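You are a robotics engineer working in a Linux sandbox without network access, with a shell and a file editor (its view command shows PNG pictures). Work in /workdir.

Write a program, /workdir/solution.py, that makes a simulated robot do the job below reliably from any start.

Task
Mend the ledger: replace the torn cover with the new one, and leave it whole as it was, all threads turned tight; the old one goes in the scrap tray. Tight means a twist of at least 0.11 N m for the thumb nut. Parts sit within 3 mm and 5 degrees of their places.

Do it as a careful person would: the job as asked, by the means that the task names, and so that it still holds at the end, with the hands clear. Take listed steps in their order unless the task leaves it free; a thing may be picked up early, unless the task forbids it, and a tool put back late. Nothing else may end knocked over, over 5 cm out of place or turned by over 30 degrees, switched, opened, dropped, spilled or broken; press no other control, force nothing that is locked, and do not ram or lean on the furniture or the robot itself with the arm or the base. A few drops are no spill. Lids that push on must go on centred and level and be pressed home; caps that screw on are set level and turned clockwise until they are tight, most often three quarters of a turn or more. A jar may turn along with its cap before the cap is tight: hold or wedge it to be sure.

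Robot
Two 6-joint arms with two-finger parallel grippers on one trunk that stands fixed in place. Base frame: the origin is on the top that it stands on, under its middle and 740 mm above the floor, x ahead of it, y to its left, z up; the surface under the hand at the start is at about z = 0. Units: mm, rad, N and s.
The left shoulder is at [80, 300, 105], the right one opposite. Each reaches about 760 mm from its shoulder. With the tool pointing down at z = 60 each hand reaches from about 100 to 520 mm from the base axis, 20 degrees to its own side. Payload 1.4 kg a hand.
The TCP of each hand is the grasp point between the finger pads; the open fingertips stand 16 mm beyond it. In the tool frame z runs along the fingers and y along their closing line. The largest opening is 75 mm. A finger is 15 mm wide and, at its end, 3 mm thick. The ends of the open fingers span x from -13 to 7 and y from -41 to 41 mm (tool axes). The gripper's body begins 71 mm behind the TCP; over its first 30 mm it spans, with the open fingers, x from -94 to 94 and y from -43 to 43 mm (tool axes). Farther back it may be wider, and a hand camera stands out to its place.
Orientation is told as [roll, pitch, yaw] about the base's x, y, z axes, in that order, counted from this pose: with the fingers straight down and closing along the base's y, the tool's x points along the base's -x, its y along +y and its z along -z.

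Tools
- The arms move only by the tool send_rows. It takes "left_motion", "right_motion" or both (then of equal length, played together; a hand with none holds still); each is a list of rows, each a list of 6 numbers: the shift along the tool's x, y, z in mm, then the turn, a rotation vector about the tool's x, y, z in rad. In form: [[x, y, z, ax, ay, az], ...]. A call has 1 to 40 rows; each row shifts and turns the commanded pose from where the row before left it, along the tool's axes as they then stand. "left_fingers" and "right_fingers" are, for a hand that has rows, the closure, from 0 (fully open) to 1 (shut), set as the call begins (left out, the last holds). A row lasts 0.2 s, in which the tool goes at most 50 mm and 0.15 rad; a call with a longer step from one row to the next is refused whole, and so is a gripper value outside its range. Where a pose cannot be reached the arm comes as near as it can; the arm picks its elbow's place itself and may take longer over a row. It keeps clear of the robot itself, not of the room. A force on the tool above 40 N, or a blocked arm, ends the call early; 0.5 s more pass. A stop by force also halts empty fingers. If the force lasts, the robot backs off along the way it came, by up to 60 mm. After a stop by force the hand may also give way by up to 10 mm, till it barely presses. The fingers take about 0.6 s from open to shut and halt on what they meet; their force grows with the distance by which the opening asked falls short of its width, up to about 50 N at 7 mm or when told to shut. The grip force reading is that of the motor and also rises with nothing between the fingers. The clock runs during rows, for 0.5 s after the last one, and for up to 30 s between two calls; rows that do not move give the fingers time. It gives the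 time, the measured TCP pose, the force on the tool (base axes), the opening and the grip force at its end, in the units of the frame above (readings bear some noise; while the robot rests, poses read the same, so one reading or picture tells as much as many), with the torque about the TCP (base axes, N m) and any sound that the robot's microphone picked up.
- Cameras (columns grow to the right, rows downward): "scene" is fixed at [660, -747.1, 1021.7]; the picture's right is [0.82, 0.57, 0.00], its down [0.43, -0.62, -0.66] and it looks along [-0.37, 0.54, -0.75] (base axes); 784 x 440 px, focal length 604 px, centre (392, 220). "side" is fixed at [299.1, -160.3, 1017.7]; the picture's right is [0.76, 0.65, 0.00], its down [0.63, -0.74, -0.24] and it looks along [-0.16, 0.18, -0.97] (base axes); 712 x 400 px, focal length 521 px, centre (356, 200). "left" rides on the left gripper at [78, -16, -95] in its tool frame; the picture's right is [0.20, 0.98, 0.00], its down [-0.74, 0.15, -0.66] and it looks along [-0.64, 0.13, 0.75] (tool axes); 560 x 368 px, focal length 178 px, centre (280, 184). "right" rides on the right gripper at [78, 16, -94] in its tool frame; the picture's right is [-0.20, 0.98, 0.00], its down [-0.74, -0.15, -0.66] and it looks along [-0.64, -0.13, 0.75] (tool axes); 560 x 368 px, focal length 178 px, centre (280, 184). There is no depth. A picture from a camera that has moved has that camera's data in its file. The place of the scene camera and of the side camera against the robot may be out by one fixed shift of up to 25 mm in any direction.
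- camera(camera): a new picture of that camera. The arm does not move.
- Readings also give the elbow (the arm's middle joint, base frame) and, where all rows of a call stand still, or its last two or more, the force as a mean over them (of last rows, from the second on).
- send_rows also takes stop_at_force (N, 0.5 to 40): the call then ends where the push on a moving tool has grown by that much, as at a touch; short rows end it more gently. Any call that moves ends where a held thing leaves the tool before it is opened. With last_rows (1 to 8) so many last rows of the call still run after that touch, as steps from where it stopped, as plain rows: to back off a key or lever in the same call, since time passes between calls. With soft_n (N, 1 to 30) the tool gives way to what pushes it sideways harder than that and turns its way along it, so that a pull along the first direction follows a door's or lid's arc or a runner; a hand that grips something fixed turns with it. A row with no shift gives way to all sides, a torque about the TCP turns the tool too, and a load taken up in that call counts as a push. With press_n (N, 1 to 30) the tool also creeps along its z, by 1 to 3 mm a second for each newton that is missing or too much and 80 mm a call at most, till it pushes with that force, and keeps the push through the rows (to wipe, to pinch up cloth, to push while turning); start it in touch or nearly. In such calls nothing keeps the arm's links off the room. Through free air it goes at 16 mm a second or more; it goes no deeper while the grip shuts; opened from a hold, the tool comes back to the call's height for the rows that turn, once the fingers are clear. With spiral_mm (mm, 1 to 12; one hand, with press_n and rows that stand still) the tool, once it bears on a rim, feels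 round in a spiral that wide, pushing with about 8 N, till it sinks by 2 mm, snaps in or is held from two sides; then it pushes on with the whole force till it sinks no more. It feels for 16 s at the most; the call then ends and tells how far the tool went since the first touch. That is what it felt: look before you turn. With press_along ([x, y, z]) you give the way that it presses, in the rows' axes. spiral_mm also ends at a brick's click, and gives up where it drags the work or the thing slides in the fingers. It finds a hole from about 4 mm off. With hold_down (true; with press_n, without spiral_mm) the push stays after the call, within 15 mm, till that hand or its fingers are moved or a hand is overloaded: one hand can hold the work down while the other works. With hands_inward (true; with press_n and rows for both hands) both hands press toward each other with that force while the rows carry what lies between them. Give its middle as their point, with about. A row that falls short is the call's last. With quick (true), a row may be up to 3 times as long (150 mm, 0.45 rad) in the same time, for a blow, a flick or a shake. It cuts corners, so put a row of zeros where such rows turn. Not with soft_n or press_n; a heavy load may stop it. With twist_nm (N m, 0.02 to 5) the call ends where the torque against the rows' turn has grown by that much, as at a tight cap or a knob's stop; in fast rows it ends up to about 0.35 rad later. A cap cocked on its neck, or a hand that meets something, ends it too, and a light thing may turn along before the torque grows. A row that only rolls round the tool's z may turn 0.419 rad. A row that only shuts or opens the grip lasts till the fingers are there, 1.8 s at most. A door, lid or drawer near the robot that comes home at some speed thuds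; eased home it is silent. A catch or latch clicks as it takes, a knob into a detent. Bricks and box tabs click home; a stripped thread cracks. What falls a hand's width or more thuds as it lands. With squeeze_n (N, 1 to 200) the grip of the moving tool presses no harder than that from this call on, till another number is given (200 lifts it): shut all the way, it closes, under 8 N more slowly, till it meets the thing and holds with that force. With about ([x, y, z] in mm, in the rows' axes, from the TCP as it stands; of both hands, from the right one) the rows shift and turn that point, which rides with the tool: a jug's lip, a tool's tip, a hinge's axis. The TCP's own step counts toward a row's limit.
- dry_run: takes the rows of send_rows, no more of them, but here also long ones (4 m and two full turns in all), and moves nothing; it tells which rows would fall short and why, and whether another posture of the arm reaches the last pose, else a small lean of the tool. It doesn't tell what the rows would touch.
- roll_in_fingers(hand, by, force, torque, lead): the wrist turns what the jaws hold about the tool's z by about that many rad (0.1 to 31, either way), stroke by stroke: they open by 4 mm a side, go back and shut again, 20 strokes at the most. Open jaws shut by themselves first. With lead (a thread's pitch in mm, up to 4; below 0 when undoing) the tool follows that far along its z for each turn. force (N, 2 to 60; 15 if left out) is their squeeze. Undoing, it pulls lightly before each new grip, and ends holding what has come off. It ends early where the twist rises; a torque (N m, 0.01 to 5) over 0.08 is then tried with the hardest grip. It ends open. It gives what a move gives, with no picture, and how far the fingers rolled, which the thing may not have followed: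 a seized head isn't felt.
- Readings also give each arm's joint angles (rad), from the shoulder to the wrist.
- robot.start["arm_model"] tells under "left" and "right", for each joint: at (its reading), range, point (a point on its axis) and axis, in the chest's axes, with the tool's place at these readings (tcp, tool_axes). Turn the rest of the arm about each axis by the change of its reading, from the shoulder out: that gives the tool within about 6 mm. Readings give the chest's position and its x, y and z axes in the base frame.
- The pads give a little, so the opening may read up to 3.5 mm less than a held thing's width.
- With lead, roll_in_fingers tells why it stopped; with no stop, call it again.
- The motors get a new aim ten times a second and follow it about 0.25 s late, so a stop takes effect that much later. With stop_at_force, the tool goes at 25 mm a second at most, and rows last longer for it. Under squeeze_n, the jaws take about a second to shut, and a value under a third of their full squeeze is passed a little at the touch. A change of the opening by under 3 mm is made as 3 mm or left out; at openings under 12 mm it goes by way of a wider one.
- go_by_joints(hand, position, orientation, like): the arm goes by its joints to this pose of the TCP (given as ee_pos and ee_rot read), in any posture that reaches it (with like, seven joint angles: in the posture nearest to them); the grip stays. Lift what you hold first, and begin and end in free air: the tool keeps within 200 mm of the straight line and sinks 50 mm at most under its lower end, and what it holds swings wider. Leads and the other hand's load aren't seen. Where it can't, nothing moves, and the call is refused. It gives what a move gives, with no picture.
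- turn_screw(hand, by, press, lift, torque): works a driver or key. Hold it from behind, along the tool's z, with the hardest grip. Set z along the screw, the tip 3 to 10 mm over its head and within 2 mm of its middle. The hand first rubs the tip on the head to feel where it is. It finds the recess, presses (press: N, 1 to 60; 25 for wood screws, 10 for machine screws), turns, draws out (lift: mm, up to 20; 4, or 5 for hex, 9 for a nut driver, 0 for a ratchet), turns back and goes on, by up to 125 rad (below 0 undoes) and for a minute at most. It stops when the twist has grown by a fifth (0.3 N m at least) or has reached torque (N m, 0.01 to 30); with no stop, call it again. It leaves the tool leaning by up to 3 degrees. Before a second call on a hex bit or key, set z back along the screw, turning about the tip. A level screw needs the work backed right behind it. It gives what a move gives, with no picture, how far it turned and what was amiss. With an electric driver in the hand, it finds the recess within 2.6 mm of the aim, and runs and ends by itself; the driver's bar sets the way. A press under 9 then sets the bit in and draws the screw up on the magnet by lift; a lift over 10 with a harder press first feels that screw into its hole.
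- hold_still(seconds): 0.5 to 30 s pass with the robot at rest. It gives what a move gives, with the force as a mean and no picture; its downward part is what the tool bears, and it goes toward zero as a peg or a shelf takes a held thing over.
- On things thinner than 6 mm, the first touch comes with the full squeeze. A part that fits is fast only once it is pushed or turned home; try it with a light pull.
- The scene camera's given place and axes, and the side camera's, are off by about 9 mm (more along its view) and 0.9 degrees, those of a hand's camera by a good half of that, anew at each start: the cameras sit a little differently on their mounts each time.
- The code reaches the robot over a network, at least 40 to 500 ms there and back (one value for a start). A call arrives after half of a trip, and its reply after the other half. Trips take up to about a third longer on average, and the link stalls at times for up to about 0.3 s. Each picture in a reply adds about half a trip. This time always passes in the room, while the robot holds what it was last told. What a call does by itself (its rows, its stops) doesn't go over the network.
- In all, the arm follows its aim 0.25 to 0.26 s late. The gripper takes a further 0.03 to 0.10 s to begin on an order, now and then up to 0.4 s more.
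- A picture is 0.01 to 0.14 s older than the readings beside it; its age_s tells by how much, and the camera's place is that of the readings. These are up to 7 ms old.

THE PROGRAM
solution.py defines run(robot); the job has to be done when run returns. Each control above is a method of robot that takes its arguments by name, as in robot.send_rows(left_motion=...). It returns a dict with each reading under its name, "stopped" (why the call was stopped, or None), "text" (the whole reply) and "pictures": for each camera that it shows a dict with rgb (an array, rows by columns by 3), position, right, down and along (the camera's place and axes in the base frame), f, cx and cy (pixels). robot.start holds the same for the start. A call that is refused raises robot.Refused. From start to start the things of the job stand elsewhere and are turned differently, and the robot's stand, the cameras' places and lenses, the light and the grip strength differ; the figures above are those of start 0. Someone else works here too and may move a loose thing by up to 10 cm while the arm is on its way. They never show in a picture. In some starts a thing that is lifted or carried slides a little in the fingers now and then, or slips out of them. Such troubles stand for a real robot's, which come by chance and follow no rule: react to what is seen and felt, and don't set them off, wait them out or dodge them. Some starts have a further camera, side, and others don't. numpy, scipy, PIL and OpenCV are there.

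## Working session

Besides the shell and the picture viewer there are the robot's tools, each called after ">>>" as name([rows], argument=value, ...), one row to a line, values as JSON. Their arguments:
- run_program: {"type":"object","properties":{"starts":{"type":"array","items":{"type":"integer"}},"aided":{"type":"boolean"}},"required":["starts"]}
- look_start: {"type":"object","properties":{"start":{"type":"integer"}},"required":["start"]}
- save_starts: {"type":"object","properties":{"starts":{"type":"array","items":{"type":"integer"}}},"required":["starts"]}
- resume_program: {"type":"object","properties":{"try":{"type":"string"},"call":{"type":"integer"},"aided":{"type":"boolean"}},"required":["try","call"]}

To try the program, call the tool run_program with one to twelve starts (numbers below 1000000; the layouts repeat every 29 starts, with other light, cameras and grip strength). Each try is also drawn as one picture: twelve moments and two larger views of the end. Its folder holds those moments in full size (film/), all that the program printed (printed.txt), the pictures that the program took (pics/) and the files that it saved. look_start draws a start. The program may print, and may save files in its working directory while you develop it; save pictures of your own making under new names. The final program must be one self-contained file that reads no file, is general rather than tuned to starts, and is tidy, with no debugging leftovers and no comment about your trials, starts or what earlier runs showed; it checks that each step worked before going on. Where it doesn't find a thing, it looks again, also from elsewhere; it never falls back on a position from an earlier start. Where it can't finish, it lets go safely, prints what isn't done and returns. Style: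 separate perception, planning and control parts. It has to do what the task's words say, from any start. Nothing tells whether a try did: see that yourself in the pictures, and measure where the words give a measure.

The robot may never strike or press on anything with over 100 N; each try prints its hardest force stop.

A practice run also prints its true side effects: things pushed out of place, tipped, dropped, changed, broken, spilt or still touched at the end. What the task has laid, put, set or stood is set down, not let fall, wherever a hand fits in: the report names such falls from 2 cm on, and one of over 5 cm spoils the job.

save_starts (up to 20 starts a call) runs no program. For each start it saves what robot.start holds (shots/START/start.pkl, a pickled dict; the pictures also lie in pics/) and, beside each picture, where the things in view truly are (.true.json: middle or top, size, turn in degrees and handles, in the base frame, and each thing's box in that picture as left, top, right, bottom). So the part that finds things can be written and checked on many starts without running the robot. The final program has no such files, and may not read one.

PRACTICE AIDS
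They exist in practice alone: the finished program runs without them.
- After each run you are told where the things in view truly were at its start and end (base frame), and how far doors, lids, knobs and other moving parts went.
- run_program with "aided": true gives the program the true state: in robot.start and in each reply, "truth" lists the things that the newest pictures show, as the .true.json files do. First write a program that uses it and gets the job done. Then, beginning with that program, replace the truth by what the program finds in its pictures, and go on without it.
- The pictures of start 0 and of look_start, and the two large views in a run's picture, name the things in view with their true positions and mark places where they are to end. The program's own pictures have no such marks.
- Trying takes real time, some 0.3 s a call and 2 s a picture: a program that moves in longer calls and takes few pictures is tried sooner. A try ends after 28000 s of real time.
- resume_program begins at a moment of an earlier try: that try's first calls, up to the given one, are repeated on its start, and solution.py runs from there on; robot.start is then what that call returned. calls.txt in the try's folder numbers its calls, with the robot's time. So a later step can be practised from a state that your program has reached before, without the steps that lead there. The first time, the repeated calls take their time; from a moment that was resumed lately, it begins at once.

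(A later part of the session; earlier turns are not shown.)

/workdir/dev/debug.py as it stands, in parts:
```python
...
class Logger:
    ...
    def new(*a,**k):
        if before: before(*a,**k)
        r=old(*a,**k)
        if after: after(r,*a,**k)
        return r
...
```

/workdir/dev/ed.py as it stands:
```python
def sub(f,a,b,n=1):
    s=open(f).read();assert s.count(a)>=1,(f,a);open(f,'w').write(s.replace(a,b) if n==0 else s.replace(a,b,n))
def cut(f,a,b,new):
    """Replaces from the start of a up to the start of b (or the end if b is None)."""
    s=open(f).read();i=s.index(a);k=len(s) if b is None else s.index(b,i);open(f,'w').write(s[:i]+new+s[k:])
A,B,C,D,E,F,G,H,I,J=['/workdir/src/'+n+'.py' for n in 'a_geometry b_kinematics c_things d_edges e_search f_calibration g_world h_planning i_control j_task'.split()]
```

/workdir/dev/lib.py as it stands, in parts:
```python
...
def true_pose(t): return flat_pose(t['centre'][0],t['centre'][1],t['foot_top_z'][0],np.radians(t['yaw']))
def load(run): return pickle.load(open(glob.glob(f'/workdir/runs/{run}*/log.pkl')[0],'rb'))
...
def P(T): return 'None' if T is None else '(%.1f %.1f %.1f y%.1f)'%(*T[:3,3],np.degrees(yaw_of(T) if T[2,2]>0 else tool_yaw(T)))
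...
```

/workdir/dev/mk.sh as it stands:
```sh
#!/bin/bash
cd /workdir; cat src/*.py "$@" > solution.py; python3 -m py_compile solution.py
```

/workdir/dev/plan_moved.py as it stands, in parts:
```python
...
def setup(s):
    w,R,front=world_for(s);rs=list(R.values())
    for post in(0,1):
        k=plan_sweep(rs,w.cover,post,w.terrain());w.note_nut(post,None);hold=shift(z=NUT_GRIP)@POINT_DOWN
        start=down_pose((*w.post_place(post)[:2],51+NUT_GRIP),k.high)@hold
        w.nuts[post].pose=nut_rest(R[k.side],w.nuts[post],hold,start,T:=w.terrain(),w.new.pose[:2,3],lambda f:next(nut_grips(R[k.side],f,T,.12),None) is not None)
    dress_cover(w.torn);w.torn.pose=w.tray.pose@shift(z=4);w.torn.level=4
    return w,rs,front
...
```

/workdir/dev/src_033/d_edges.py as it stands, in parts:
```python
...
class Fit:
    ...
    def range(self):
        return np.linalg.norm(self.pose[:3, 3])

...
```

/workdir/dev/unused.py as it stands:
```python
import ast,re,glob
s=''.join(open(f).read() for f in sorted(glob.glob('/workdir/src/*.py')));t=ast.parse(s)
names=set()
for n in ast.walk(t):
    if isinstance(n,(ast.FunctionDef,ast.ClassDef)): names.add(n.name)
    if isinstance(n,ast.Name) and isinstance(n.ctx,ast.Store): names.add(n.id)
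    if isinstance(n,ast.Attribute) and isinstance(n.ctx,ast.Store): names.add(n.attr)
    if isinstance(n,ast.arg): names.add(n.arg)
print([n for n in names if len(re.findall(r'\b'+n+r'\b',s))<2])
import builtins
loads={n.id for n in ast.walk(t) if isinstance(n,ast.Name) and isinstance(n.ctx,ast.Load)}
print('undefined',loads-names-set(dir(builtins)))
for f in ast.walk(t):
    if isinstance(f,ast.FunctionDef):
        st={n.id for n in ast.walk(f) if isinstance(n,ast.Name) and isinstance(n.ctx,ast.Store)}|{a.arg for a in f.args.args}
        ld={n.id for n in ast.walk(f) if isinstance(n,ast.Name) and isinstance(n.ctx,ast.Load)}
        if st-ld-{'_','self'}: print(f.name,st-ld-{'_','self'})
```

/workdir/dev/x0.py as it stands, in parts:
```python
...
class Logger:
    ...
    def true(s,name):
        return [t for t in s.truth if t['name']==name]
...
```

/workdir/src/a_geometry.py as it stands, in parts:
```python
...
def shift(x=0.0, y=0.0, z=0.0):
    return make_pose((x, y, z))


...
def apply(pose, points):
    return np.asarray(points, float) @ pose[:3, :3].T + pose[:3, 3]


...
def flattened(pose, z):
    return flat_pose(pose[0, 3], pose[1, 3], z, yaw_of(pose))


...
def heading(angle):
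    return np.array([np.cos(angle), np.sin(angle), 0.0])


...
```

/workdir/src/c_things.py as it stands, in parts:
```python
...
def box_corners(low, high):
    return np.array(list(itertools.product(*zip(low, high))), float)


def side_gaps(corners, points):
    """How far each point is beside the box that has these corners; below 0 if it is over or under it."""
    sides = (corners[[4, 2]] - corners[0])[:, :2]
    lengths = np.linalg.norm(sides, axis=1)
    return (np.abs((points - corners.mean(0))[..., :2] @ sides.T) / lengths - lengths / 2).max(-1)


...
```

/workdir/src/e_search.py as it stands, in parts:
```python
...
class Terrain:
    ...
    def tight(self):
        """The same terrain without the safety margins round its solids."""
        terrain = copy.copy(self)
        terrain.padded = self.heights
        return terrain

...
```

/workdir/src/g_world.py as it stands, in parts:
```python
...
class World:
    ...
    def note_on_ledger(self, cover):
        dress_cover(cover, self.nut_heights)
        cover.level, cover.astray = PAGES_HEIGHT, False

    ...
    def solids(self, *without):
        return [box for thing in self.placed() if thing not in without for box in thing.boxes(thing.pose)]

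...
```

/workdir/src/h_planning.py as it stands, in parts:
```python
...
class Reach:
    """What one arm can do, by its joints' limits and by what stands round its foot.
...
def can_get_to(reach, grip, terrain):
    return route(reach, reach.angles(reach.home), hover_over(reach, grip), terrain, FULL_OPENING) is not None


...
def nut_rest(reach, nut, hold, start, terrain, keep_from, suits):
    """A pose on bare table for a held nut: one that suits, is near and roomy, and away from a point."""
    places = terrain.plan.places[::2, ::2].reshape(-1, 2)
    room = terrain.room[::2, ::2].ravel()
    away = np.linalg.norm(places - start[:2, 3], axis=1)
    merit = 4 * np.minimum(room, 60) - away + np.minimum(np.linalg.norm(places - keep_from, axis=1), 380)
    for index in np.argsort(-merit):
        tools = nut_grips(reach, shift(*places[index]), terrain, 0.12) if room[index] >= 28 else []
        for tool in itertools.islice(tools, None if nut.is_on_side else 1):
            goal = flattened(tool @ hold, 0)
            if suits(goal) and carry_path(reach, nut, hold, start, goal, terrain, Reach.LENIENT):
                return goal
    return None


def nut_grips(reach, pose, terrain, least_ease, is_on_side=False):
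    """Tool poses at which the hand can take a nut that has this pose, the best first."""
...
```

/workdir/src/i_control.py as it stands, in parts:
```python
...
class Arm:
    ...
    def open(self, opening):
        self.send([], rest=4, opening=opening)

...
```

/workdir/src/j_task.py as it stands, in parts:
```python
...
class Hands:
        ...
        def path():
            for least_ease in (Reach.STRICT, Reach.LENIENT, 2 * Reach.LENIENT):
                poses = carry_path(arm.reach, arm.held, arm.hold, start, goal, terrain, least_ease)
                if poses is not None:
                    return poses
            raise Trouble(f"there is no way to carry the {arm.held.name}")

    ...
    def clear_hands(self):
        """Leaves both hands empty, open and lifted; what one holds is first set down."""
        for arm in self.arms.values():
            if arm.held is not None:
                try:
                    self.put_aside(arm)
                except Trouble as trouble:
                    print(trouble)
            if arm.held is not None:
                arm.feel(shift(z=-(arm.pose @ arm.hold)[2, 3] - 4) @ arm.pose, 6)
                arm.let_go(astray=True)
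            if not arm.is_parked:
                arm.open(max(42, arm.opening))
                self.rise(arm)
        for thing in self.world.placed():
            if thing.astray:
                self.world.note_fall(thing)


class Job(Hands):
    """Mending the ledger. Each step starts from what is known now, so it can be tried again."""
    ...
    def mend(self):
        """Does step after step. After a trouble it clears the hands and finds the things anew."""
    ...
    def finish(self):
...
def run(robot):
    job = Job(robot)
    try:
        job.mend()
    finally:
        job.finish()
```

```bash
cd /workdir && sed -n '118,166p;216,252p;303,342p' runs/037_start59/trace.txt | cut -c1-250
```

```text
138   send l {} (274.2 26.3 67.3 y63.1 t1.4) lag [-1.1 1.2 4.8 | -0.6 -1.0 -0.4] F [-0.18  0.3  -1.5 ] M [ 0.   -0.03 -0.04] w 22.6 
139   send l {} (274.1 26.4 70.5 y63.1 t1.4) lag [-1.1 1.3 4.6 | -0.6 -1.0 -0.4] F [-0.45  0.73 -1.39] M [-0.01 -0.02  0.04] w 22.6 
139 comes_up True (274.1 26.4 70.5 y63.1 t1.4) [-0.45  0.73 -1.39] <291 24 52 y-152 t1> <105 131 0 y138 t0>
139 == put_aside t=492 left
139 == carry t=492 left
141 held thumb nut [-0.6 -0.1 -1.2 | 0.0 -1.3 -0.0] <290 24 57 y-151 t1> <105 131 0 y138 t0>
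142   settled [-0.6 1.1 -0.4 | -0.1 -0.7 -0.2]
143 !! trouble the thumb nut slipped from the left hand
143 == clear_hands t=500
144   send l {'opening': 42} (289.5 67.3 65.6 y-1.7 t1.1) lag [0.4 -0.4 -0.0 | 0.0 0.0 0.1] F [ 0.14 -0.11 -0.04] M [-0.02 -0.01 -0.04] w 42.5 
145 STEP recover_nut at call 145
145 == find t=504 thumb nut
145   reset [0.8 -0.5 3.7 | -0.4 0.4 -0.3]
148 sight l thumb nut True  (296.5 46.5 0.0 y-1.7 t0.0) 14/0.88 14/0.88 12/0.71 0/0.00 0/0.00 14/0.54 0/0.00 16/0.62 17/0.65 16/0.67 12/0.50 12/0.50 15/0.58 16/1.00 <313 46 0 y157 t0> <105 131 0 y138 t0>
148 == recover_nut t=509 1
148 == pick_nut t=509 thumb nut
148 !! trouble no hand can take the thumb nut
148 == clear_hands t=509
149   send l {'opening': 42.5} (309.5 47.7 135.8 y-45.0 t0.5) lag [-0.6 0.9 -0.8 | 0.2 -0.1 -0.4] F [-0.74  0.81 -0.46] M [ 0.01 -0.01  0.04] w 42.5 
149 STEP recover_nut at call 149
149 == find t=511 thumb nut
151 sight l thumb nut True  (294.9 47.7 0.0 y-1.7 t0.0) 17/0.77 19/0.73 15/0.68 15/0.65 0/0.00 7/0.41 9/0.64 17/0.65 17/0.65 14/0.54 12/0.50 14/0.58 13/0.50 14/1.00 <313 46 0 y157 t0> <105 131 0 y138 t0>
151 == recover_nut t=513 1
151 == pick_nut t=513 thumb nut
154 sight r new cover True  (267.8 -291.2 0.0 y77.4 t0.0) 216/0.99 <282 -294 0 y77 t0>
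156 sight r new cover True  (270.4 -292.0 0.0 y77.5 t0.0) 187/0.96 <282 -294 0 y77 t0>
158 sight r new cover True  (269.3 -291.5 0.0 y77.4 t0.0) 217/0.99 <282 -294 0 y77 t0>
160 sight r new cover True  (270.2 -290.5 0.0 y77.5 t0.0) 196/0.99 <282 -294 0 y77 t0>
162 sight r new cover True  (269.9 -290.7 0.0 y77.6 t0.0) 195/0.99 <282 -294 0 y77 t0>
164 sight r thumb nut False   0/0.00 14/0.54 17/0.65 11/0.46 15/0.62 13/0.54 10/0.38 0/0.00 24/1.00 
166 sight r thumb nut True  (298.3 47.1 -0.0 y-1.7 t0.0) 9/0.75 12/1.00 <313 46 0 y157 t0> <105 131 0 y138 t0>
166 == close_in t=552 right thumb nut
167   send r {'opening': 40.0} (293.7 46.6 81.3 y81.4 t0.2) lag [0.8 3.6 1.2 | 0.2 -0.0 -0.8] F [-0.6  -0.49 -0.45] M [-0.01  0.    0.02] w 40.0 
169 sight r thumb nut False   5/1.00 15/0.58 15/0.58 14/0.54 10/0.38 11/0.42 9/0.38 5/1.00 24/1.00 
171 sight r thumb nut False   0/0.00 9/0.38 6/0.55 10/0.62 9/0.56 6/0.55 12/0.50 0/0.00 17/1.00 
175   settled [-0.4 -0.5 -0.1 | 0.0 0.1 0.1]
177   send r {'opening': 0} (297.8 47.3 16.6 y80.2 t0.2) lag [0.4 3.4 0.9 | 0.3 0.1 -0.5] F [-0.08 -0.23  0.11] M [ 0.03 -0.02 -0.01] w 22.9 
177 == put_aside t=572 right
177 == carry t=572 right
179 held thumb nut [0.6 0.1 -2.0 | 0.0 -1.2 -0.0] <312 45 59 y157 t0> <105 131 0 y138 t0>
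179   settled [-0.5 1.2 0.1 | 0.0 -1.2 -0.1]
181 held thumb nut [0.1 0.2 -1.6 | -0.0 -0.4 0.0] <314 86 8 y-127 t1> <105 131 0 y138 t0>
181 == set_down t=583 right 42
183   settled [-0.7 1.7 0.3 | -0.2 0.1 -0.3]
184   send r {'stop_at_force': 4} (299.6 91.1 22.6 y156.9 t0.5) lag [-4.0 2.6 0.1 | -0.5 0.2 -0.5] F [ 0.5  1.4 -0.7] M [-0.01  0.   -0.01] w 22.9 STOP row 3 (right hand): the force on the tool changed by as much as 
185   send r {'stop_at_force': 4} (299.5 90.7 21.4 y156.9 t0.5) lag [-3.5 3.3 0.1 | -0.6 0.2 -0.4] F [-1.5 -2.8 -0.8] M [ 0.01 -0.02  0.02] w 22.9 STOP row 2 (right hand): the force on the tool changed by as much as 
186   send r {'opening': 42} (299.9 91.2 21.1 y156.9 t0.6) lag [-3.1 2.5 0.0 | -0.3 0.2 -0.4] F [0.93 1.48 0.3 ] M [ 0.    0.03 -0.03] w 41.8 
188 sight r thumb nut True  (300.2 90.9 0.0 y156.9 t0.0) 24/1.00 <315 89 0 y-126 t0> <105 131 0 y138 t0>
188 STEP scrap_torn_cover at call 188
255 STEP put_nut_on at call 255
255 == put_nut_on t=727 0
256 == pick_nut t=733 thumb nut
256 == close_in t=733 left thumb nut
257   send l {'opening': 40.0} (91.5 135.1 83.9 y-79.3 t0.9) lag [0.7 1.5 -2.1 | 0.1 0.1 -0.3] F [ 0.15 -0.08  0.34] M [0.01 0.01 0.  ] w 40.3 
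259 sight l thumb nut True  (90.6 131.1 0.0 y-63.8 t0.0) 23/1.00 <315 89 0 y-126 t0> <105 131 0 y138 t0>
261 sight l thumb nut True  (90.8 131.0 0.0 y-63.8 t0.0) 23/1.00 <315 89 0 y-126 t0> <105 131 0 y138 t0>
265   settled [1.7 -0.0 1.4 | 0.1 0.5 0.1]
267   send l {'opening': 0} (90.2 130.6 16.9 y-79.8 t0.1) lag [-0.9 -0.2 0.6 | -0.0 -0.2 -0.1] F [ 0.31 -0.9   1.37] M [ 0.03 -0.01  0.03] w 22.9 
267 == carry t=755 left
269 held thumb nut [0.1 -0.2 0.1 | 0.0 -1.0 -0.0] <315 89 0 y-126 t0> <105 132 11 y138 t0>
269   settled [2.4 0.3 -0.4 | -0.0 -0.7 0.1]
271 held thumb nut [0.2 -0.1 0.2 | 0.0 -1.7 -0.0] <315 89 0 y-126 t0> <153 52 59 y-101 t1>
271 sight l new cover True  (193.9 -30.4 27.0 y79.0 t0.0) 157/0.93 <209 -31 27 y79 t0>
273 held thumb nut [0.1 -0.2 0.4 | 0.0 -1.5 -0.0] <315 89 0 y-126 t0> <154 50 54 y-101 t1>
273 sight l new cover True  (194.2 -30.1 27.0 y79.1 t0.0) 149/0.94 <209 -31 27 y79 t0>
281   settled [0.5 -0.6 -0.6 | 0.1 0.0 -0.3]
284   send l {'opening': 0, 'twist_nm': 0.11} (142.2 52.9 62.9 y-140.8 t0.8) lag [3.3 1.9 -5.0 | -0.5 0.7 -0.6] F [ 0.7 -0.6  3.6] M [0.04 0.08 0.  ] w 22.6 
286   send l {} (141.4 53.0 63.4 y-140.5 t0.8) lag [2.7 0.6 2.6 | -0.3 0.7 -0.2] F [-0.03  0.39 -1.44] M [ 0.01 -0.05  0.  ] w 22.6 
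287   send l {} (140.4 53.2 66.2 y-140.5 t0.7) lag [2.0 -0.1 2.6 | 0.0 0.5 -0.1] F [ 0.13  0.93 -1.42] M [ 0.   -0.01 -0.01] w 22.6 
288   send l {} (139.6 53.5 68.4 y-140.5 t0.8) lag [1.8 -1.0 3.2 | 0.1 0.6 -0.1] F [ 0.43 -0.16 -1.32] M [-0.02 -0.01  0.  ] w 22.6 
288 comes_up True (139.6 53.5 68.4 y-140.5 t0.8) [ 0.43 -0.16 -1.32] <315 89 0 y-126 t0> <155 53 51 y76 t1>
288 !! trouble the nut does not take on its thread
288 == clear_hands t=803
288 == put_aside t=803 left
288 == carry t=803 left
290 held thumb nut [0.6 -0.2 -1.3 | 0.0 -0.6 -0.0] <315 89 0 y-126 t0> <154 55 57 y76 t1>
290   settled [-0.1 -1.5 0.6 | 0.5 0.9 -0.1]
292 held thumb nut [0.4 -0.2 -0.8 | 0.0 -1.1 -0.0] <315 89 0 y-126 t0> <106 130 11 y153 t1>
292 == set_down t=811 left 42
295   settled [1.5 0.1 1.5 | 0.0 0.4 -0.0]
296   send l {'stop_at_force': 4} (89.7 129.9 17.7 y-63.6 t1.0) lag [-1.1 0.7 0.2 | -0.1 -0.3 -0.1] F [ 0.8  0.  -0.8] M [-0.03  0.02 -0.05] w 22.6 STOP row 6 (left hand): the force on the tool changed by as much as w
297   send l {'opening': 42} (89.5 129.8 17.6 y-63.7 t1.0) lag [-1.1 0.5 0.3 | -0.2 -0.2 0.0] F [ 0.36 -0.34 -0.06] M [-0.04  0.01  0.04] w 41.8 
299 sight l thumb nut True  (90.2 130.1 0.0 y-63.6 t0.0) 23/1.00 <315 89 0 y-126 t0> <105 130 0 y153 t0>
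300   send l {'opening': 42} (88.3 132.6 80.4 y-63.7 t1.6) lag [1.2 0.6 2.3 | -0.2 0.2 -0.1] F [ 0.25 -0.19 -0.56] M [ 0.01 -0.01  0.01] w 41.8 
300 STEP put_nut_on at call 300
300 == find t=826 new cover
389 STEP put_nut_on at call 389
389 == put_nut_on t=1110 1
389 == pick_nut t=1110 thumb nut
389 == close_in t=1110 left thumb nut
389   reset [-0.6 0.5 2.9 | -0.5 -0.1 -1.0]
391   send l {'opening': 40.0} (295.2 91.6 82.1 y-41.3 t0.6) lag [1.0 -2.0 -0.5 | -0.1 -0.2 0.2] F [-0.75  0.12 -0.24] M [ 0.04 -0.02 -0.02] w 39.6 
393 sight l thumb nut True  (297.5 91.5 0.0 y156.9 t0.0) 22/1.00 <315 89 0 y-126 t0> <151 53 39 y-108 t0>
395 sight l thumb nut True  (297.7 91.5 0.0 y156.9 t0.0) 22/1.00 <315 89 0 y-126 t0> <151 53 39 y-108 t0>
399   settled [0.9 -0.4 0.5 | 0.0 0.6 -0.1]
401   send l {'opening': 0} (296.3 91.9 16.6 y-40.6 t0.7) lag [0.8 0.3 -0.1 | -0.0 0.1 -0.0] F [-0.31  0.39 -0.03] M [0.01 0.   0.01] w 22.9 
401 == carry t=1133 left
403 held thumb nut [0.1 -0.2 -0.4 | 0.0 -1.0 -0.0] <313 90 11 y-126 t1> <151 53 39 y-108 t0>
403   settled [2.0 -0.2 -0.1 | -0.0 -0.4 -0.0]
404 !! trouble the thumb nut slipped from the left hand
404 == clear_hands t=1141
405   send l {'opening': 42} (274.6 40.1 72.4 y23.2 t1.6) lag [-0.2 -0.1 -0.1 | -0.0 -0.0 -0.1] F [ 0.25 -0.12  0.02] M [ 0.01 -0.01  0.  ] w 42.5 
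406 STEP recover_nut at call 406
406 == find t=1144 thumb nut
406   reset [0.9 0.3 2.2 | -0.2 0.2 -0.1]
409 sight l thumb nut True  (268.3 108.5 0.0 y-0.2 t0.0) 11/0.46 13/0.50 18/0.69 17/0.65 14/0.58 9/0.38 13/0.50 0/0.00 0/0.00 0/0.00 13/0.54 11/0.46 14/0.54 8/0.36 22/1.00 15/0.62 <284 107 0 y-43 t0> <151 53 39 y-108 t0>
409 == recover_nut t=1151 1
409 == pick_nut t=1151 thumb nut
409 == close_in t=1151 left thumb nut
410   send l {'opening': 40.0} (267.3 109.2 79.5 y-42.6 t1.2) lag [-1.6 0.7 2.4 | -0.0 0.4 -0.0] F [ 1.46 -1.57  0.51] M [ 0.    0.04 -0.04] w 39.6 
412 sight l thumb nut True  (267.2 109.0 0.0 y-0.2 t0.0) 17/0.71 24/1.00 <284 107 0 y-43 t0> <151 53 39 y-108 t0>
414 sight l thumb nut True  (267.0 108.9 0.0 y-0.2 t0.0) 9/0.43 24/1.00 <284 107 0 y-43 t0> <151 53 39 y-108 t0>
418   settled [-0.5 -0.6 -0.1 | -0.0 0.2 0.1]
420   send l {'opening': 0} (267.5 107.8 18.0 y-42.8 t0.3) lag [-0.8 0.1 -0.9 | 0.1 -0.2 -0.2] F [ 0.09 -0.2   0.09] M [-0.01 -0.03 -0.01] w 22.9 
420 == put_aside t=1171 left
420 == carry t=1171 left
422 held thumb nut [-0.7 -0.2 -0.1 | 0.0 -0.3 0.0] <282 109 10 y-43 t1> <151 53 39 y-108 t0>
423   settled [0.8 -0.1 -1.1 | -0.1 0.2 0.0]
425 held thumb nut [-0.0 -0.1 -0.9 | 0.0 -0.5 -0.0] <376 78 16 y-37 t0> <151 53 39 y-108 t0>
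425 == set_down t=1178 left 42
427   settled [1.1 -0.3 0.2 | 0.0 0.3 -0.0]
428   send l {'stop_at_force': 4} (359.9 79.7 18.0 y-36.2 t0.5) lag [-1.2 -1.6 -0.0 | 0.3 -0.1 -0.0] F [-0.1  0.1  0.4] M [ 0.03  0.   -0.03] w 22.9 STOP row 6 (left hand): the force on the tool changed by as much as w
429   send l {'opening': 42} (360.1 80.2 17.7 y-36.1 t0.5) lag [-1.0 -1.4 0.1 | -0.0 -0.1 0.0] F [-0.19  0.37 -0.03] M [-0.02 -0.01 -0.04] w 41.8 
431 sight l thumb nut True  (358.8 81.0 0.0 y-36.2 t0.0) 23/1.00 <375 79 0 y-36 t0> <151 53 39 y-108 t0>
431 STEP put_nut_on at call 431
431 == put_nut_on t=1190 1
```

```bash
cd /workdir && cat dev/plan_all.py | head -60; cat > dev/plan_nuts.py <<'E'
"""Can a hand take a resting nut after random shifts?"""
from plan_moved import *
def can(rs,w,nut):
    terrain=w.terrain(nut)
    for k,(ground,least) in enumerate(itertools.product((terrain,terrain.tight()),(0.05,Reach.LENIENT))):
        for r in rs:
            for grip in nut_grips(r,nut.pose,ground,least):
                if can_get_to(r,grip,w.terrain()): return '.etT'[k]
    return None
def job(s):
    w,rs,front=setup(s)
    old=w.new.pose;w.terrain();w.new.pose=flattened(w.ledger.pose,27);w.note_on_ledger(w.new)
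    rng=np.random.default_rng(s);out=f'{s:2d} ';lain=w.lain.copy()
    st=json.load(open(f'/workdir/shots/{s}/pics/000_scene.true.json'))['things']
    stand=[t for t in st if t['name']=='sorting stand'][0];sb=apply(true_pose(stand),box_corners((-stand['size'][0]/2,-stand['size'][1]/2,0),(stand['size'][0]/2,stand['size'][1]/2,50)))
    for nut in w.nuts:
        home=nut.pose;out+=P(home)+' ';n=0
        for _ in range(400):
            w.lain=lain.copy()
            p=shift(*heading(rng.uniform(0,6.28))*rng.uniform(50,100))@home;u=p[:3,3]
            if not(15<u[0]<front-12 and min(side_gaps(b,u) for b in w.solids(nut)+[sb])>12+16 and min(side_gaps(b,u) for b in w.robot_solids)>12): continue
            nut.pose=p;r=can(rs,w,nut);out+=r or '\n     FAIL'+P(p)+'\n     ';n+=1
            if n==15: break
        nut.pose=home;out+=' '
    return out
if __name__=='__main__':
    from multiprocessing import Pool
    with Pool(2) as Q:
        for l in Q.imap(job,[int(a) for a in sys.argv[1:]] or range(29)): print(l,flush=True)
E
cd dev && timeout 550 python plan_nuts.py
```

```text
"""Plans the whole job on true poses for each layout."""
from lib import *
def world_for(s):
    st=pickle.load(open(f'/workdir/shots/{s}/start.pkl','rb'));T=json.load(open(f'/workdir/shots/{s}/pics/000_scene.true.json'))['things']
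    ch={h:Chain(st,h) for h in('left','right')};cal=Calibration(st,ch);w=World(cal)
    g=lambda n:[t for t in T if t['name']==n]
    w.torn.pose=flattened(true_pose(g('torn cover')[0]),27);w.ledger.pose=flattened(w.torn.pose,0);w.new.pose=flattened(true_pose(g('new cover')[0]),0);w.tray.pose=flattened(true_pose(g('scrap tray')[0]),0)
    p=Picture(st['pictures']['scene']);m=w.plan.tinted(p,0,['green'])[0]>0;m=ndimage.binary_opening(m,iterations=2);P=w.plan.places
    front=np.percentile(P[m][:,0],99.7);bk=max(g('pocket volume'),key=lambda t:t['centre'][1])['centre']
    t=(P[...,0]<front)&(P[...,1]<w.tray.pose[1,3]+165)
    t&=~((np.abs(P[...,0]-80)<40)&(np.abs(np.abs(P[...,1])-300)<100));t&=np.hypot(P[...,0]+20,P[...,1])>75
    t&=~((np.abs(P[...,0]-bk[0]-10)<90)&(P[...,1]<bk[1]+25));w.green=t
    return w,{h:Reach(h,cal) for h in ch},front
def job(s):
    w,R,front=world_for(s);rs=list(R.values());out=f'{s:2d} f{front:.0f}';sw=[]
    for post in(0,1):
        k=plan_sweep(rs,w.cover,post,w.terrain());sw.append(k)
        if k is None: return out+' NO SWEEP'
        out+=f' {k.side[0]}{k.high-k.low:.1f}';w.note_nut(post,None);hold=shift(z=NUT_GRIP)@POINT_DOWN
        start=down_pose((*w.post_place(post)[:2],51+NUT_GRIP),k.high)@hold
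        r=nut_rest(R[k.side],w.nuts[post],hold,start,T:=w.terrain(),w.new.pose[:2,3],lambda f:next(nut_grips(R[k.side],f,T,.12),None) is not None)
        if r is None: return out+' NO REST'
        t=time.time();x=nut_rest(R[k.side],w.nuts[post],hold,start,T,w.new.pose[:2,3],lambda p:any(plan_tipping(q,p,False,T,5) for q in rs));out+=' [%s %.0fs]'%('NOFLIP' if x is None else '%.0f,%.0f'%tuple(x[:2,3]),time.time()-t)
        w.nuts[post].pose=r;out+=' (%.0f,%.0f r%.0f)'%(*r[:2,3],w.terrain(w.nuts[post]).elbow_room(r[None,:3,3]))
    goals=[w.tray.pose@flat_pose(0,0,TRAY_FLOOR,t)@shift(x=-4) for t in(0,np.pi)]
    for cover,goals in((w.torn,goals),(w.new,[flattened(w.ledger.pose,27)])):
        for n in range(3):
            m=plan_cover_move(rs,cover,goals,w.terrain(cover))
            if m is None: return out+f' NO MOVE {cover.name}'
            dress_cover(cover);cover.pose=m.goal;cover.level=m.goal[2,3];out+=' '+m.side[0].upper()
            if m.is_last: break
            out+='(%.0f,%.0f r%.0f)'%(*m.goal[:2,3],w.terrain(cover).elbow_room(apply(m.goal,cover.underside())))
        out+=' |'
    w.note_on_ledger(w.new)
    for post in(0,1):
        k=plan_sweep(rs,w.cover,post,w.terrain());nut=w.nuts[post];gr=list(nut_grips(R[k.side],nut.pose,w.terrain(nut),.05))
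        if not gr: return out+' NO NUT GRIP'
        start=flattened(gr[0]@hold,0);nut.pose=None
        ok=carry_path(R[k.side],nut,hold,start,flat_pose(*w.post_place(post)[:2],POST_HEIGHT+16,k.view),w.terrain());out+=' ok' if ok else ' NO CARRY';w.note_nut(post,39)
    v=[len(list(viewing_poses(min(rs,key=lambda r:np.linalg.norm(r.chain.foot-p)),p,w.terrain()))) for p in(w.tray.pose[:3,3],w.ledger.pose[:3,3])]
    return out+f' views {v}'
if __name__=='__main__':
    from multiprocessing import Pool
    with Pool(2) as P:
        for l in P.imap(job,[int(a) for a in sys.argv[1:]] or range(29)): print(l,flush=True)
 0 (160.0 130.0 0.0 y-59.5) ............... (200.0 160.0 0.0 y12.3) e..e..e.e.Tet.e 
 1 (110.0 130.0 0.0 y-65.4) .....
     FAIL(46.5 67.9 0.0 y-65.4)
     
     FAIL(37.2 67.7 0.0 y-65.4)
     .
     FAIL(51.4 58.3 0.0 y-65.4)
     .et..e (310.0 90.0 0.0 y-40.0) ............... 
 2 (200.0 250.0 0.0 y13.0) ee
     FAIL(123.9 284.4 0.0 y13.0)
     
     FAIL(127.8 288.2 0.0 y13.0)
     
     FAIL(116.7 265.5 0.0 y13.0)
     
     FAIL(120.7 241.8 0.0 y13.0)
     e
     FAIL(126.0 315.3 0.0 y13.0)
     ..
     FAIL(119.2 256.0 0.0 y13.0)
     .... (450.0 200.0 0.0 y-14.4) ............... 
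 3 (120.0 80.0 0.0 y-74.8) .........
     FAIL(68.3 -1.6 0.0 y-74.8)
     ..t.. (380.0 100.0 0.0 y-7.5) ............... 
 4 (120.0 80.0 0.0 y-74.8) T..eT.
     FAIL(38.7 68.8 0.0 y-74.8)
     ..t..T.
     FAIL(35.9 65.9 0.0 y-74.8)
      (130.0 10.0 0.0 y-76.4) e
     FAIL(56.4 -23.5 0.0 y-76.4)
     T.......T...e 
 5 (110.0 80.0 0.0 y-77.2) t.te..
     FAIL(50.2 58.3 0.0 y-77.2)
     
     FAIL(69.6 -4.3 0.0 y-77.2)
     ..t.e.e (360.0 40.0 0.0 y-40.9) ............... 
 6 (140.0 180.0 0.0 y-7.2) .
     FAIL(129.0 251.8 0.0 y-7.2)
     
     FAIL(121.4 262.6 0.0 y-7.2)
     ..
     FAIL(134.4 273.4 0.0 y-7.2)
     
     FAIL(108.7 224.2 0.0 y-7.2)
     .
     FAIL(140.2 266.5 0.0 y-7.2)
     e
     FAIL(134.4 275.8 0.0 y-7.2)
     
     FAIL(122.0 232.8 0.0 y-7.2)
     e
     FAIL(135.4 242.1 0.0 y-7.2)
     
     FAIL(114.3 257.8 0.0 y-7.2)
      (390.0 130.0 0.0 y-27.3) ............... 
 7 (180.0 130.0 0.0 y-54.7) ..t............ (330.0 160.0 0.0 y87.2) t.t..e...ettet. 
 8 (110.0 140.0 0.0 y-56.3) ee...
     FAIL(65.7 186.5 0.0 y-56.3)
     
     FAIL(55.1 182.9 0.0 y-56.3)
     ..e...
     FAIL(114.3 221.4 0.0 y-56.3)
     . (380.0 70.0 0.0 y-35.7) ............... 
 9 (140.0 80.0 0.0 y-70.0) T.......e...... (380.0 100.0 0.0 y-32.0) ............... 
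10 (150.0 200.0 0.0 y-7.1) ..
     FAIL(55.5 173.6 0.0 y-7.1)
     ......
     FAIL(53.7 174.2 0.0 y-7.1)
     ..... (370.0 170.0 0.0 y-22.8) ............... 
11 (110.0 150.0 0.0 y-47.0) ..
     FAIL(118.4 239.7 0.0 y-47.0)
     .T.et.eeT
     FAIL(112.9 242.2 0.0 y-47.0)
     tt (390.0 130.0 0.0 y-27.3) ............... 
12 (320.0 140.0 0.0 y-31.6) ............... (390.0 100.0 0.0 y-31.2) ............... 
13 (100.0 50.0 0.0 y-80.9) 
     FAIL(62.1 17.2 0.0 y-80.9)
     ....
     FAIL(60.7 -11.3 0.0 y-80.9)
     ....t...t (360.0 90.0 0.0 y-35.0) ............... 
14 (380.0 130.0 0.0 y-27.9) ............... (450.0 140.0 0.0 y-22.3) ............... 
15 (160.0 130.0 0.0 y-59.5) .........
     FAIL(113.6 213.4 0.0 y-59.5)
     ..... (290.0 160.0 0.0 y83.3) ....tt......... 
16 (120.0 100.0 0.0 y-73.3) e...e...T..t... (230.0 140.0 0.0 y-43.2) ............... 
17 (110.0 100.0 0.0 y-76.0) t...
     FAIL(36.6 67.0 0.0 y-76.0)
     
     FAIL(43.7 70.5 0.0 y-76.0)
     .t
     FAIL(52.2 181.0 0.0 y-76.0)
     e
     FAIL(64.8 30.4 0.0 y-76.0)
     .T.t (390.0 30.0 0.0 y-14.7) ............... 
18 (260.0 210.0 0.0 y57.6) ..t.........t.. (400.0 180.0 0.0 y-19.5) ............... 
19 (180.0 130.0 0.0 y-54.8) t.e............ (420.0 160.0 0.0 y85.2) ........e.e.... 
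20 (200.0 140.0 0.0 y-48.8) ............... (350.0 140.0 0.0 y-28.9) ............... 
21 (200.0 250.0 0.0 y62.1) ..
     FAIL(122.8 279.9 0.0 y62.1)
     e..e...e
     FAIL(140.5 305.5 0.0 y62.1)
     ..e (470.0 220.0 0.0 y-11.1) ............... 
22 (90.0 90.0 0.0 y-65.5) .
     FAIL(49.0 57.3 0.0 y-65.5)
     e.e.
     FAIL(54.9 28.7 0.0 y-65.5)
     .T
     FAIL(72.6 -7.9 0.0 y-65.5)
     
     FAIL(59.2 -2.7 0.0 y-65.5)
     e.T. (420.0 90.0 0.0 y-30.3) ............... 
23 (200.0 110.0 0.0 y52.8) ............... (360.0 80.0 0.0 y-36.2) ............... 
24 (110.0 100.0 0.0 y-75.9) .
     FAIL(42.8 66.0 0.0 y-75.9)
     
     FAIL(37.8 69.3 0.0 y-75.9)
     t.tt.
     FAIL(76.9 188.0 0.0 y-75.9)
     
     FAIL(71.5 177.3 0.0 y-75.9)
     ..... (420.0 30.0 0.0 y36.8) .....e......... 
25 (110.0 110.0 0.0 y-75.3) ..
     FAIL(55.9 181.0 0.0 y-75.3)
     
     FAIL(36.5 59.0 0.0 y-75.3)
     t.ee.T.T.ee (420.0 40.0 0.0 y-101.3) ............... 
26 (220.0 130.0 0.0 y-46.7) .....t......... (330.0 150.0 0.0 y-4.5) ...t.......t..t 
27 (100.0 10.0 0.0 y-82.1) ...
     FAIL(32.5 57.2 0.0 y-82.1)
     .
     FAIL(57.6 -30.9 0.0 y-82.1)
     .
     FAIL(31.9 73.1 0.0 y-82.1)
     ....tt. (170.0 40.0 0.0 y-67.1) ............... 
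28 (90.0 130.0 0.0 y-63.6) .....e.
     FAIL(44.8 66.4 0.0 y-63.6)
     e
     FAIL(69.5 186.1 0.0 y-63.6)
     T..tT (430.0 120.0 0.0 y-26.0) ............... 
```

```bash
cd /workdir && for d in runs/0{29,3[0-7]}_start*; do [ -f $d/trace.txt ] && { n=$(grep -c STEP $d/trace.txt); echo "$(basename $d) $n $(grep '!!' $d/trace.txt | sed 's/ !! trouble//' | tr -s ' ' | tr '\n' ';' | cut -c1-230)"; }; done; du -sh runs
```

```text
029_start20 9  0 no hand can take the thumb nut; 11 the thumb nut is not where it was; 20 the thumb nut is not where it was; 29 the thumb nut is not where it was; 39 the thumb nut is not where it was; 48 the thumb nut is not where it was; 57 th
030_start20 9  0 no hand can take the thumb nut; 27 the left arm did not get where it was sent; 33 the left arm did not get where it was sent; 39 the left arm did not get where it was sent; 45 the left arm did not get where it was sent; 51 the 
031_start20 10  0 no hand can take the thumb nut;
032_start24 8  27 the right arm did not get where it was sent;115 the thumb nut slipped from the left hand;
033_start28 9 
033_start29 9 
033_start30 9 
033_start31 9 
033_start32 15 231 the left arm did not get where it was sent;232 the thumb nut slipped from the left hand;237 no hand can take the thumb nut;240 no hand can take the thumb nut;247 the thumb nut is not where it was;257 the thumb nut is not where
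033_start33 9 
033_start34 9 
033_start35 13 210 the ledger is not where it was;232 no hand can bring the new cover to its place;239 no hand can bring the new cover to its place;246 no hand can bring the new cover to its place;253 no hand can bring the new cover to its place
033_start36 10 268 the nut does not take on its thread;
033_start37 9 
033_start38 9 
033_start39 11 259 the nut does not take on its thread;413 the nut does not take on its thread;
034_start32 3 
035_start35 2 
036_start40 9 
036_start41 9 
036_start42 10 178 the new cover is not where it was;
036_start43 9 
036_start44 9 
036_start45 9 
036_start46 9 
036_start47 10 202 the new cover is not where it was;
036_start48 9 
036_start49 9 
036_start50 10 222 the ledger is not where it was;
036_start51 10 283 the thumb nut is not where it was;
037_start52 10 199 the new cover slipped from the right hand;
037_start53 9 
037_start54 12 161 the torn cover slipped from the left hand;205 the new cover is not where it was;225 the new cover slipped from the right hand;
037_start55 9 
037_start56 13 186 the new cover is not where it was;192 no hand can bring the new cover to its place;197 no hand can bring the new cover to its place;202 no hand can bring the new cover to its place;207 no hand can bring the new cover to its pl
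037_start57 9 
037_start58 9 
037_start59 14 143 the thumb nut slipped from the left hand;148 no hand can take the thumb nut;288 the nut does not take on its thread;404 the thumb nut slipped from the left hand;
037_start60 9 
037_start61 10 282 the thumb nut is not where it was;
037_start62 11 235 the thumb nut is not where it was;343 the nut does not take on its thread;
037_start63 9 
8.9G	runs
```

```bash
cd /workdir && python - <<'E'
import sys
sys.path.insert(0,'dev')
from ed import *
sub(H,'''    """A pose on bare table for a held nut: one that suits, is near and roomy, and away from a point."""
    places = terrain.plan.places[::2, ::2].reshape(-1, 2)
    room = terrain.room[::2, ::2].ravel()
    away = np.linalg.norm(places - start[:2, 3], axis=1)
    merit = 4 * np.minimum(room, 60) - away + np.minimum(np.linalg.norm(places - keep_from, axis=1), 380)
''','''    """A pose on bare table for a held nut: one that suits, is near and roomy, and away from a point."""
    def away_from(point, enough=np.inf):
        return np.minimum(np.linalg.norm(places - point[:2], axis=1), enough)

    places = terrain.plan.places[::2, ::2].reshape(-1, 2)
    room = terrain.room[::2, ::2].ravel()
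    from_robot = np.minimum(away_from(np.zeros(2), 190), away_from(reach.chain.foot))
    merit = 4 * np.minimum(room, 60) + 3 * from_robot + away_from(keep_from, 380) - away_from(start[:3, 3])
''')
E
cd dev && timeout 570 python plan_nuts.py | tr -s ' \n' ' ' | sed -E 's/ ([0-9]+) \(/\n\1 (/g'
```

```text
0 (160.0 130.0 0.0 y-59.5) ............... (200.0 160.0 0.0 y12.3) e..e..e.e.Tet.e
1 (200.0 100.0 0.0 y-30.5) ...........t... (310.0 90.0 0.0 y-40.0) .........t.....
2 (250.0 250.0 0.0 y-14.8) .....e.....e... (450.0 200.0 0.0 y-14.4) ...............
3 (220.0 110.0 0.0 y56.5) ............... (380.0 100.0 0.0 y-7.5) .t.............
4 (150.0 110.0 0.0 y-89.2) ............... (250.0 390.0 0.0 y25.4) . FAIL(297.7 421.8 0.0 y25.4) ........ FAIL(332.7 424.1 0.0 y25.4) ....
5 (250.0 50.0 0.0 y-28.2) ............... (360.0 40.0 0.0 y-40.9) ..............t
6 (390.0 120.0 0.0 y-28.6) ............... (460.0 90.0 0.0 y46.0) e......... FAIL(487.1 -0.9 0.0 y46.0) FAIL(488.5 23.9 0.0 y46.0) ...
7 (180.0 130.0 0.0 y-54.7) ..t............ (330.0 160.0 0.0 y87.2) t.t..e...ettet.
8 (120.0 130.0 0.0 y-62.4) ...Tt FAIL(75.7 176.5 0.0 y-62.4) t. FAIL(66.9 183.2 0.0 y-62.4) ...e.. (380.0 70.0 0.0 y-35.7) ...............
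9 (160.0 100.0 0.0 y-63.4) ............... (380.0 100.0 0.0 y-32.0) ...............
10 (220.0 200.0 0.0 y-23.8) ....tt.....e.e. (370.0 170.0 0.0 y-22.8) ...............
11 (90.0 140.0 0.0 y-54.8) ...teee.t. FAIL(63.0 183.1 0.0 y-54.8) e..t (390.0 130.0 0.0 y-27.3) ...............
12 (320.0 140.0 0.0 y-31.6) ............... (390.0 100.0 0.0 y-31.2) ...............
13 (260.0 100.0 0.0 y-36.8) ............... (360.0 90.0 0.0 y-35.0) .......t.......
14 (380.0 130.0 0.0 y-27.9) ............... (450.0 140.0 0.0 y-22.3) ...............
15 (160.0 130.0 0.0 y-59.5) ......... FAIL(113.6 213.4 0.0 y-59.5) ..... (290.0 160.0 0.0 y83.3) ....tt.........
16 (150.0 120.0 0.0 y-63.4) ............... (230.0 140.0 0.0 y-43.2) ...............
17 (120.0 130.0 0.0 y-62.4) ....T....e..... (390.0 30.0 0.0 y-14.7) ...............
18 (260.0 210.0 0.0 y57.6) ..t.........t.. (400.0 180.0 0.0 y-19.5) ...............
19 (180.0 130.0 0.0 y-54.8) t.e............ (420.0 160.0 0.0 y85.2) ........e.e....
20 (200.0 140.0 0.0 y-48.8) ............... (350.0 140.0 0.0 y-28.9) ...............
21 (250.0 250.0 0.0 y75.2) ............... (470.0 220.0 0.0 y-11.1) ...............
22 (160.0 100.0 0.0 y-153.5) ........e....e. (420.0 90.0 0.0 y-30.3) ...............
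23 (200.0 110.0 0.0 y52.8) ............... (360.0 80.0 0.0 y-36.2) ...............
24 (120.0 130.0 0.0 y-62.3) ..t.......TT FAIL(84.8 183.6 0.0 y-62.3) .. (420.0 30.0 0.0 y36.8) ..........e....
25 (120.0 130.0 0.0 y-62.4) .tt....ee....e. (420.0 40.0 0.0 y-101.3) ...............
26 (220.0 130.0 0.0 y-46.7) .....t......... (330.0 150.0 0.0 y-4.5) ...t.......t..t
27 (180.0 40.0 0.0 y-65.2) ............... (330.0 20.0 0.0 y-46.0) ...............
28 (90.0 140.0 0.0 y-54.8) ..e..e.t FAIL(122.9 227.2 0.0 y-54.8) FAIL(46.4 60.1 0.0 y-54.8) T.eet (430.0 120.0 0.0 y-26.0) ............... 
```

```bash
cd /workdir/dev && timeout 570 python plan_all.py | cut -c1-200
```

```text
 0 f485 l4.0 [160,130 0s] (160,130 r60) l4.0 [90,140 7s] (200,160 r35) L | R(260,-165 r45) L | ok ok views [5, 5]
 1 f480 l4.0 [310,90 1s] (200,100 r45) l4.0 [310,90 0s] (310,90 r55) L | R | ok ok views [5, 5]
 2 f510 l4.0 [460,240 1s] (250,250 r45) l4.0 [460,240 1s] (450,200 r60) L | R(245,-135 r51) L | ok ok views [5, 5]
 3 f455 l4.0 [140,-140 7s] (220,110 r35) l4.0 [420,370 2s] (380,100 r40) L | R | ok ok views [5, 5]
 4 f445 l4.0 [150,-110 6s] (150,110 r35) l4.0 [410,380 0s] (250,390 r40) L | R(245,-180 r25) L | ok ok views [5, 5]
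 5 f520 l4.0 [90,140 3s] (250,50 r45) l4.0 [410,10 4s] (360,40 r55) L | R | ok ok views [5, 5]
 6 f520 l4.0 [430,130 2s] (390,120 r60) l4.0 [460,90 0s] (460,90 r60) L | R(275,-180 r45) L | ok ok views [5, 5]
 7 f495 l4.0 [180,130 0s] (180,130 r60) l4.0 [100,140 1s] (330,160 r34) L | R(185,-135 r28) L | ok ok views [5, 5]
 8 f520 l3.6 [440,60 7s] (120,130 r55) l4.0 [440,70 4s] (380,70 r60) L | R | ok ok views [5, 5]
 9 f440 l4.0 [150,-120 4s] (160,100 r45) l4.0 [150,-120 1s] (380,100 r45) L | R | ok ok views [5, 5]
10 f470 l4.0 [370,180 1s] (220,200 r45) l4.0 [370,180 0s] (370,170 r63) L | L | ok ok views [5, 5]
11 f510 l4.0 [430,60 6s] (90,140 r51) l4.0 [450,70 3s] (390,130 r65) L | R(275,-195 r59) L | ok ok views [5, 5]
12 f495 l4.0 [180,-100 26s] (320,140 r55) l4.0 [180,-100 25s] (390,100 r63) L | R | ok ok views [5, 5]
13 f455 l4.0 [130,-150 9s] (260,100 r45) l4.0 [170,-160 7s] (360,90 r55) L | R | ok ok views [5, 5]
14 f510 l4.0 [430,130 4s] (380,130 r60) l4.0 [450,140 0s] (450,140 r55) L | R | ok ok views [5, 5]
15 f475 l4.0 [160,130 0s] (160,130 r60) l4.0 [90,140 5s] (290,160 r34) L | R(245,-180 r38) L | ok ok views [5, 5]
16 f505 l4.0 [170,140 0s] (150,120 r69) l4.0 [230,140 0s] (230,140 r55) L | R | ok ok views [5, 5]
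17 f515 l4.0 [90,140 0s] (120,130 r55) l4.0 [460,50 8s] (390,30 r65) L | R | ok ok views [5, 5]
18 f460 l4.0 [410,120 3s] (260,210 r35) l4.0 [410,120 1s] (400,180 r60) L | L | ok ok views [5, 5]
19 f510 l4.0 [180,130 0s] (180,130 r62) l4.0 [480,350 2s] (420,160 r30) L | R(245,-180 r38) L | ok ok views [5, 5]
20 f500 l4.0 [170,140 0s] (200,140 r55) l4.0 [470,410 20s] (350,140 r50) L | R | ok ok views [5, 5]
21 f520 l4.0 [140,130 0s] (250,250 r34) l4.0 [480,140 1s] (470,220 r50) L | R(200,-105 r50) L | ok ok views [5, 5]
22 f480 l4.0 [440,170 9s] (160,100 r40) l4.0 [440,170 3s] (420,90 r60) L | R | ok ok views [5, 5]
23 f475 l4.0 [310,90 0s] (200,110 r34) l4.0 [310,90 0s] (360,80 r61) L | R | ok ok views [5, 5]
24 f505 l4.0 [90,140 1s] (120,130 r55) l4.0 [470,70 8s] (420,30 r65) L | R | ok ok views [5, 5]
25 f480 l4.0 [90,140 1s] (120,130 r55) l4.0 [150,-170 13s] (420,40 r55) L | R | ok ok views [5, 5]
26 f520 l4.0 [220,130 0s] (220,130 r62) l4.0 [150,120 4s] (330,150 r45) L | R(245,-210 r25) L | ok ok views [5, 5]
27 f515 l4.0 [210,50 0s] (180,40 r51) l4.0 [340,0 0s] (330,20 r61) L | R | ok ok views [5, 5]
28 f490 l4.0 [430,20 6s] (90,140 r50) l4.0 [430,20 3s] (430,120 r60) L | R | ok ok views [5, 5]
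```

```bash
cd /workdir && python - <<'E'
import sys
sys.path.insert(0,'dev')
from ed import *
sub(J,'''            except Trouble as trouble:
                print(trouble)
                is_in_doubt = True
''','''            except Exception as trouble:
                print(trouble if isinstance(trouble, Trouble) else repr(trouble))
                is_in_doubt = True
''')
sub(J,'''    job = Job(robot)
    try:
        job.mend()
    finally:
        job.finish()
''','''    job = Job(robot)
    job.mend()
    job.finish()
''')
E
dev/mk.sh dev/debug.py; awk 'length>110' src/*.py; python dev/unused.py; df -h /workdir | tail -1; rm -rf runs/0[01]*/pics runs/02*/pics; du -sh runs
```

```text
['__getitem__']
undefined {'ndimage', 'cached_property', 'cv2', 'Counter', 'Rotation', 'itertools', 'trouble', 'refusal', 'np', 'copy', 'dataclass'}
/dev/vda        252G   11G   71G  14% /
7.4G	runs
```

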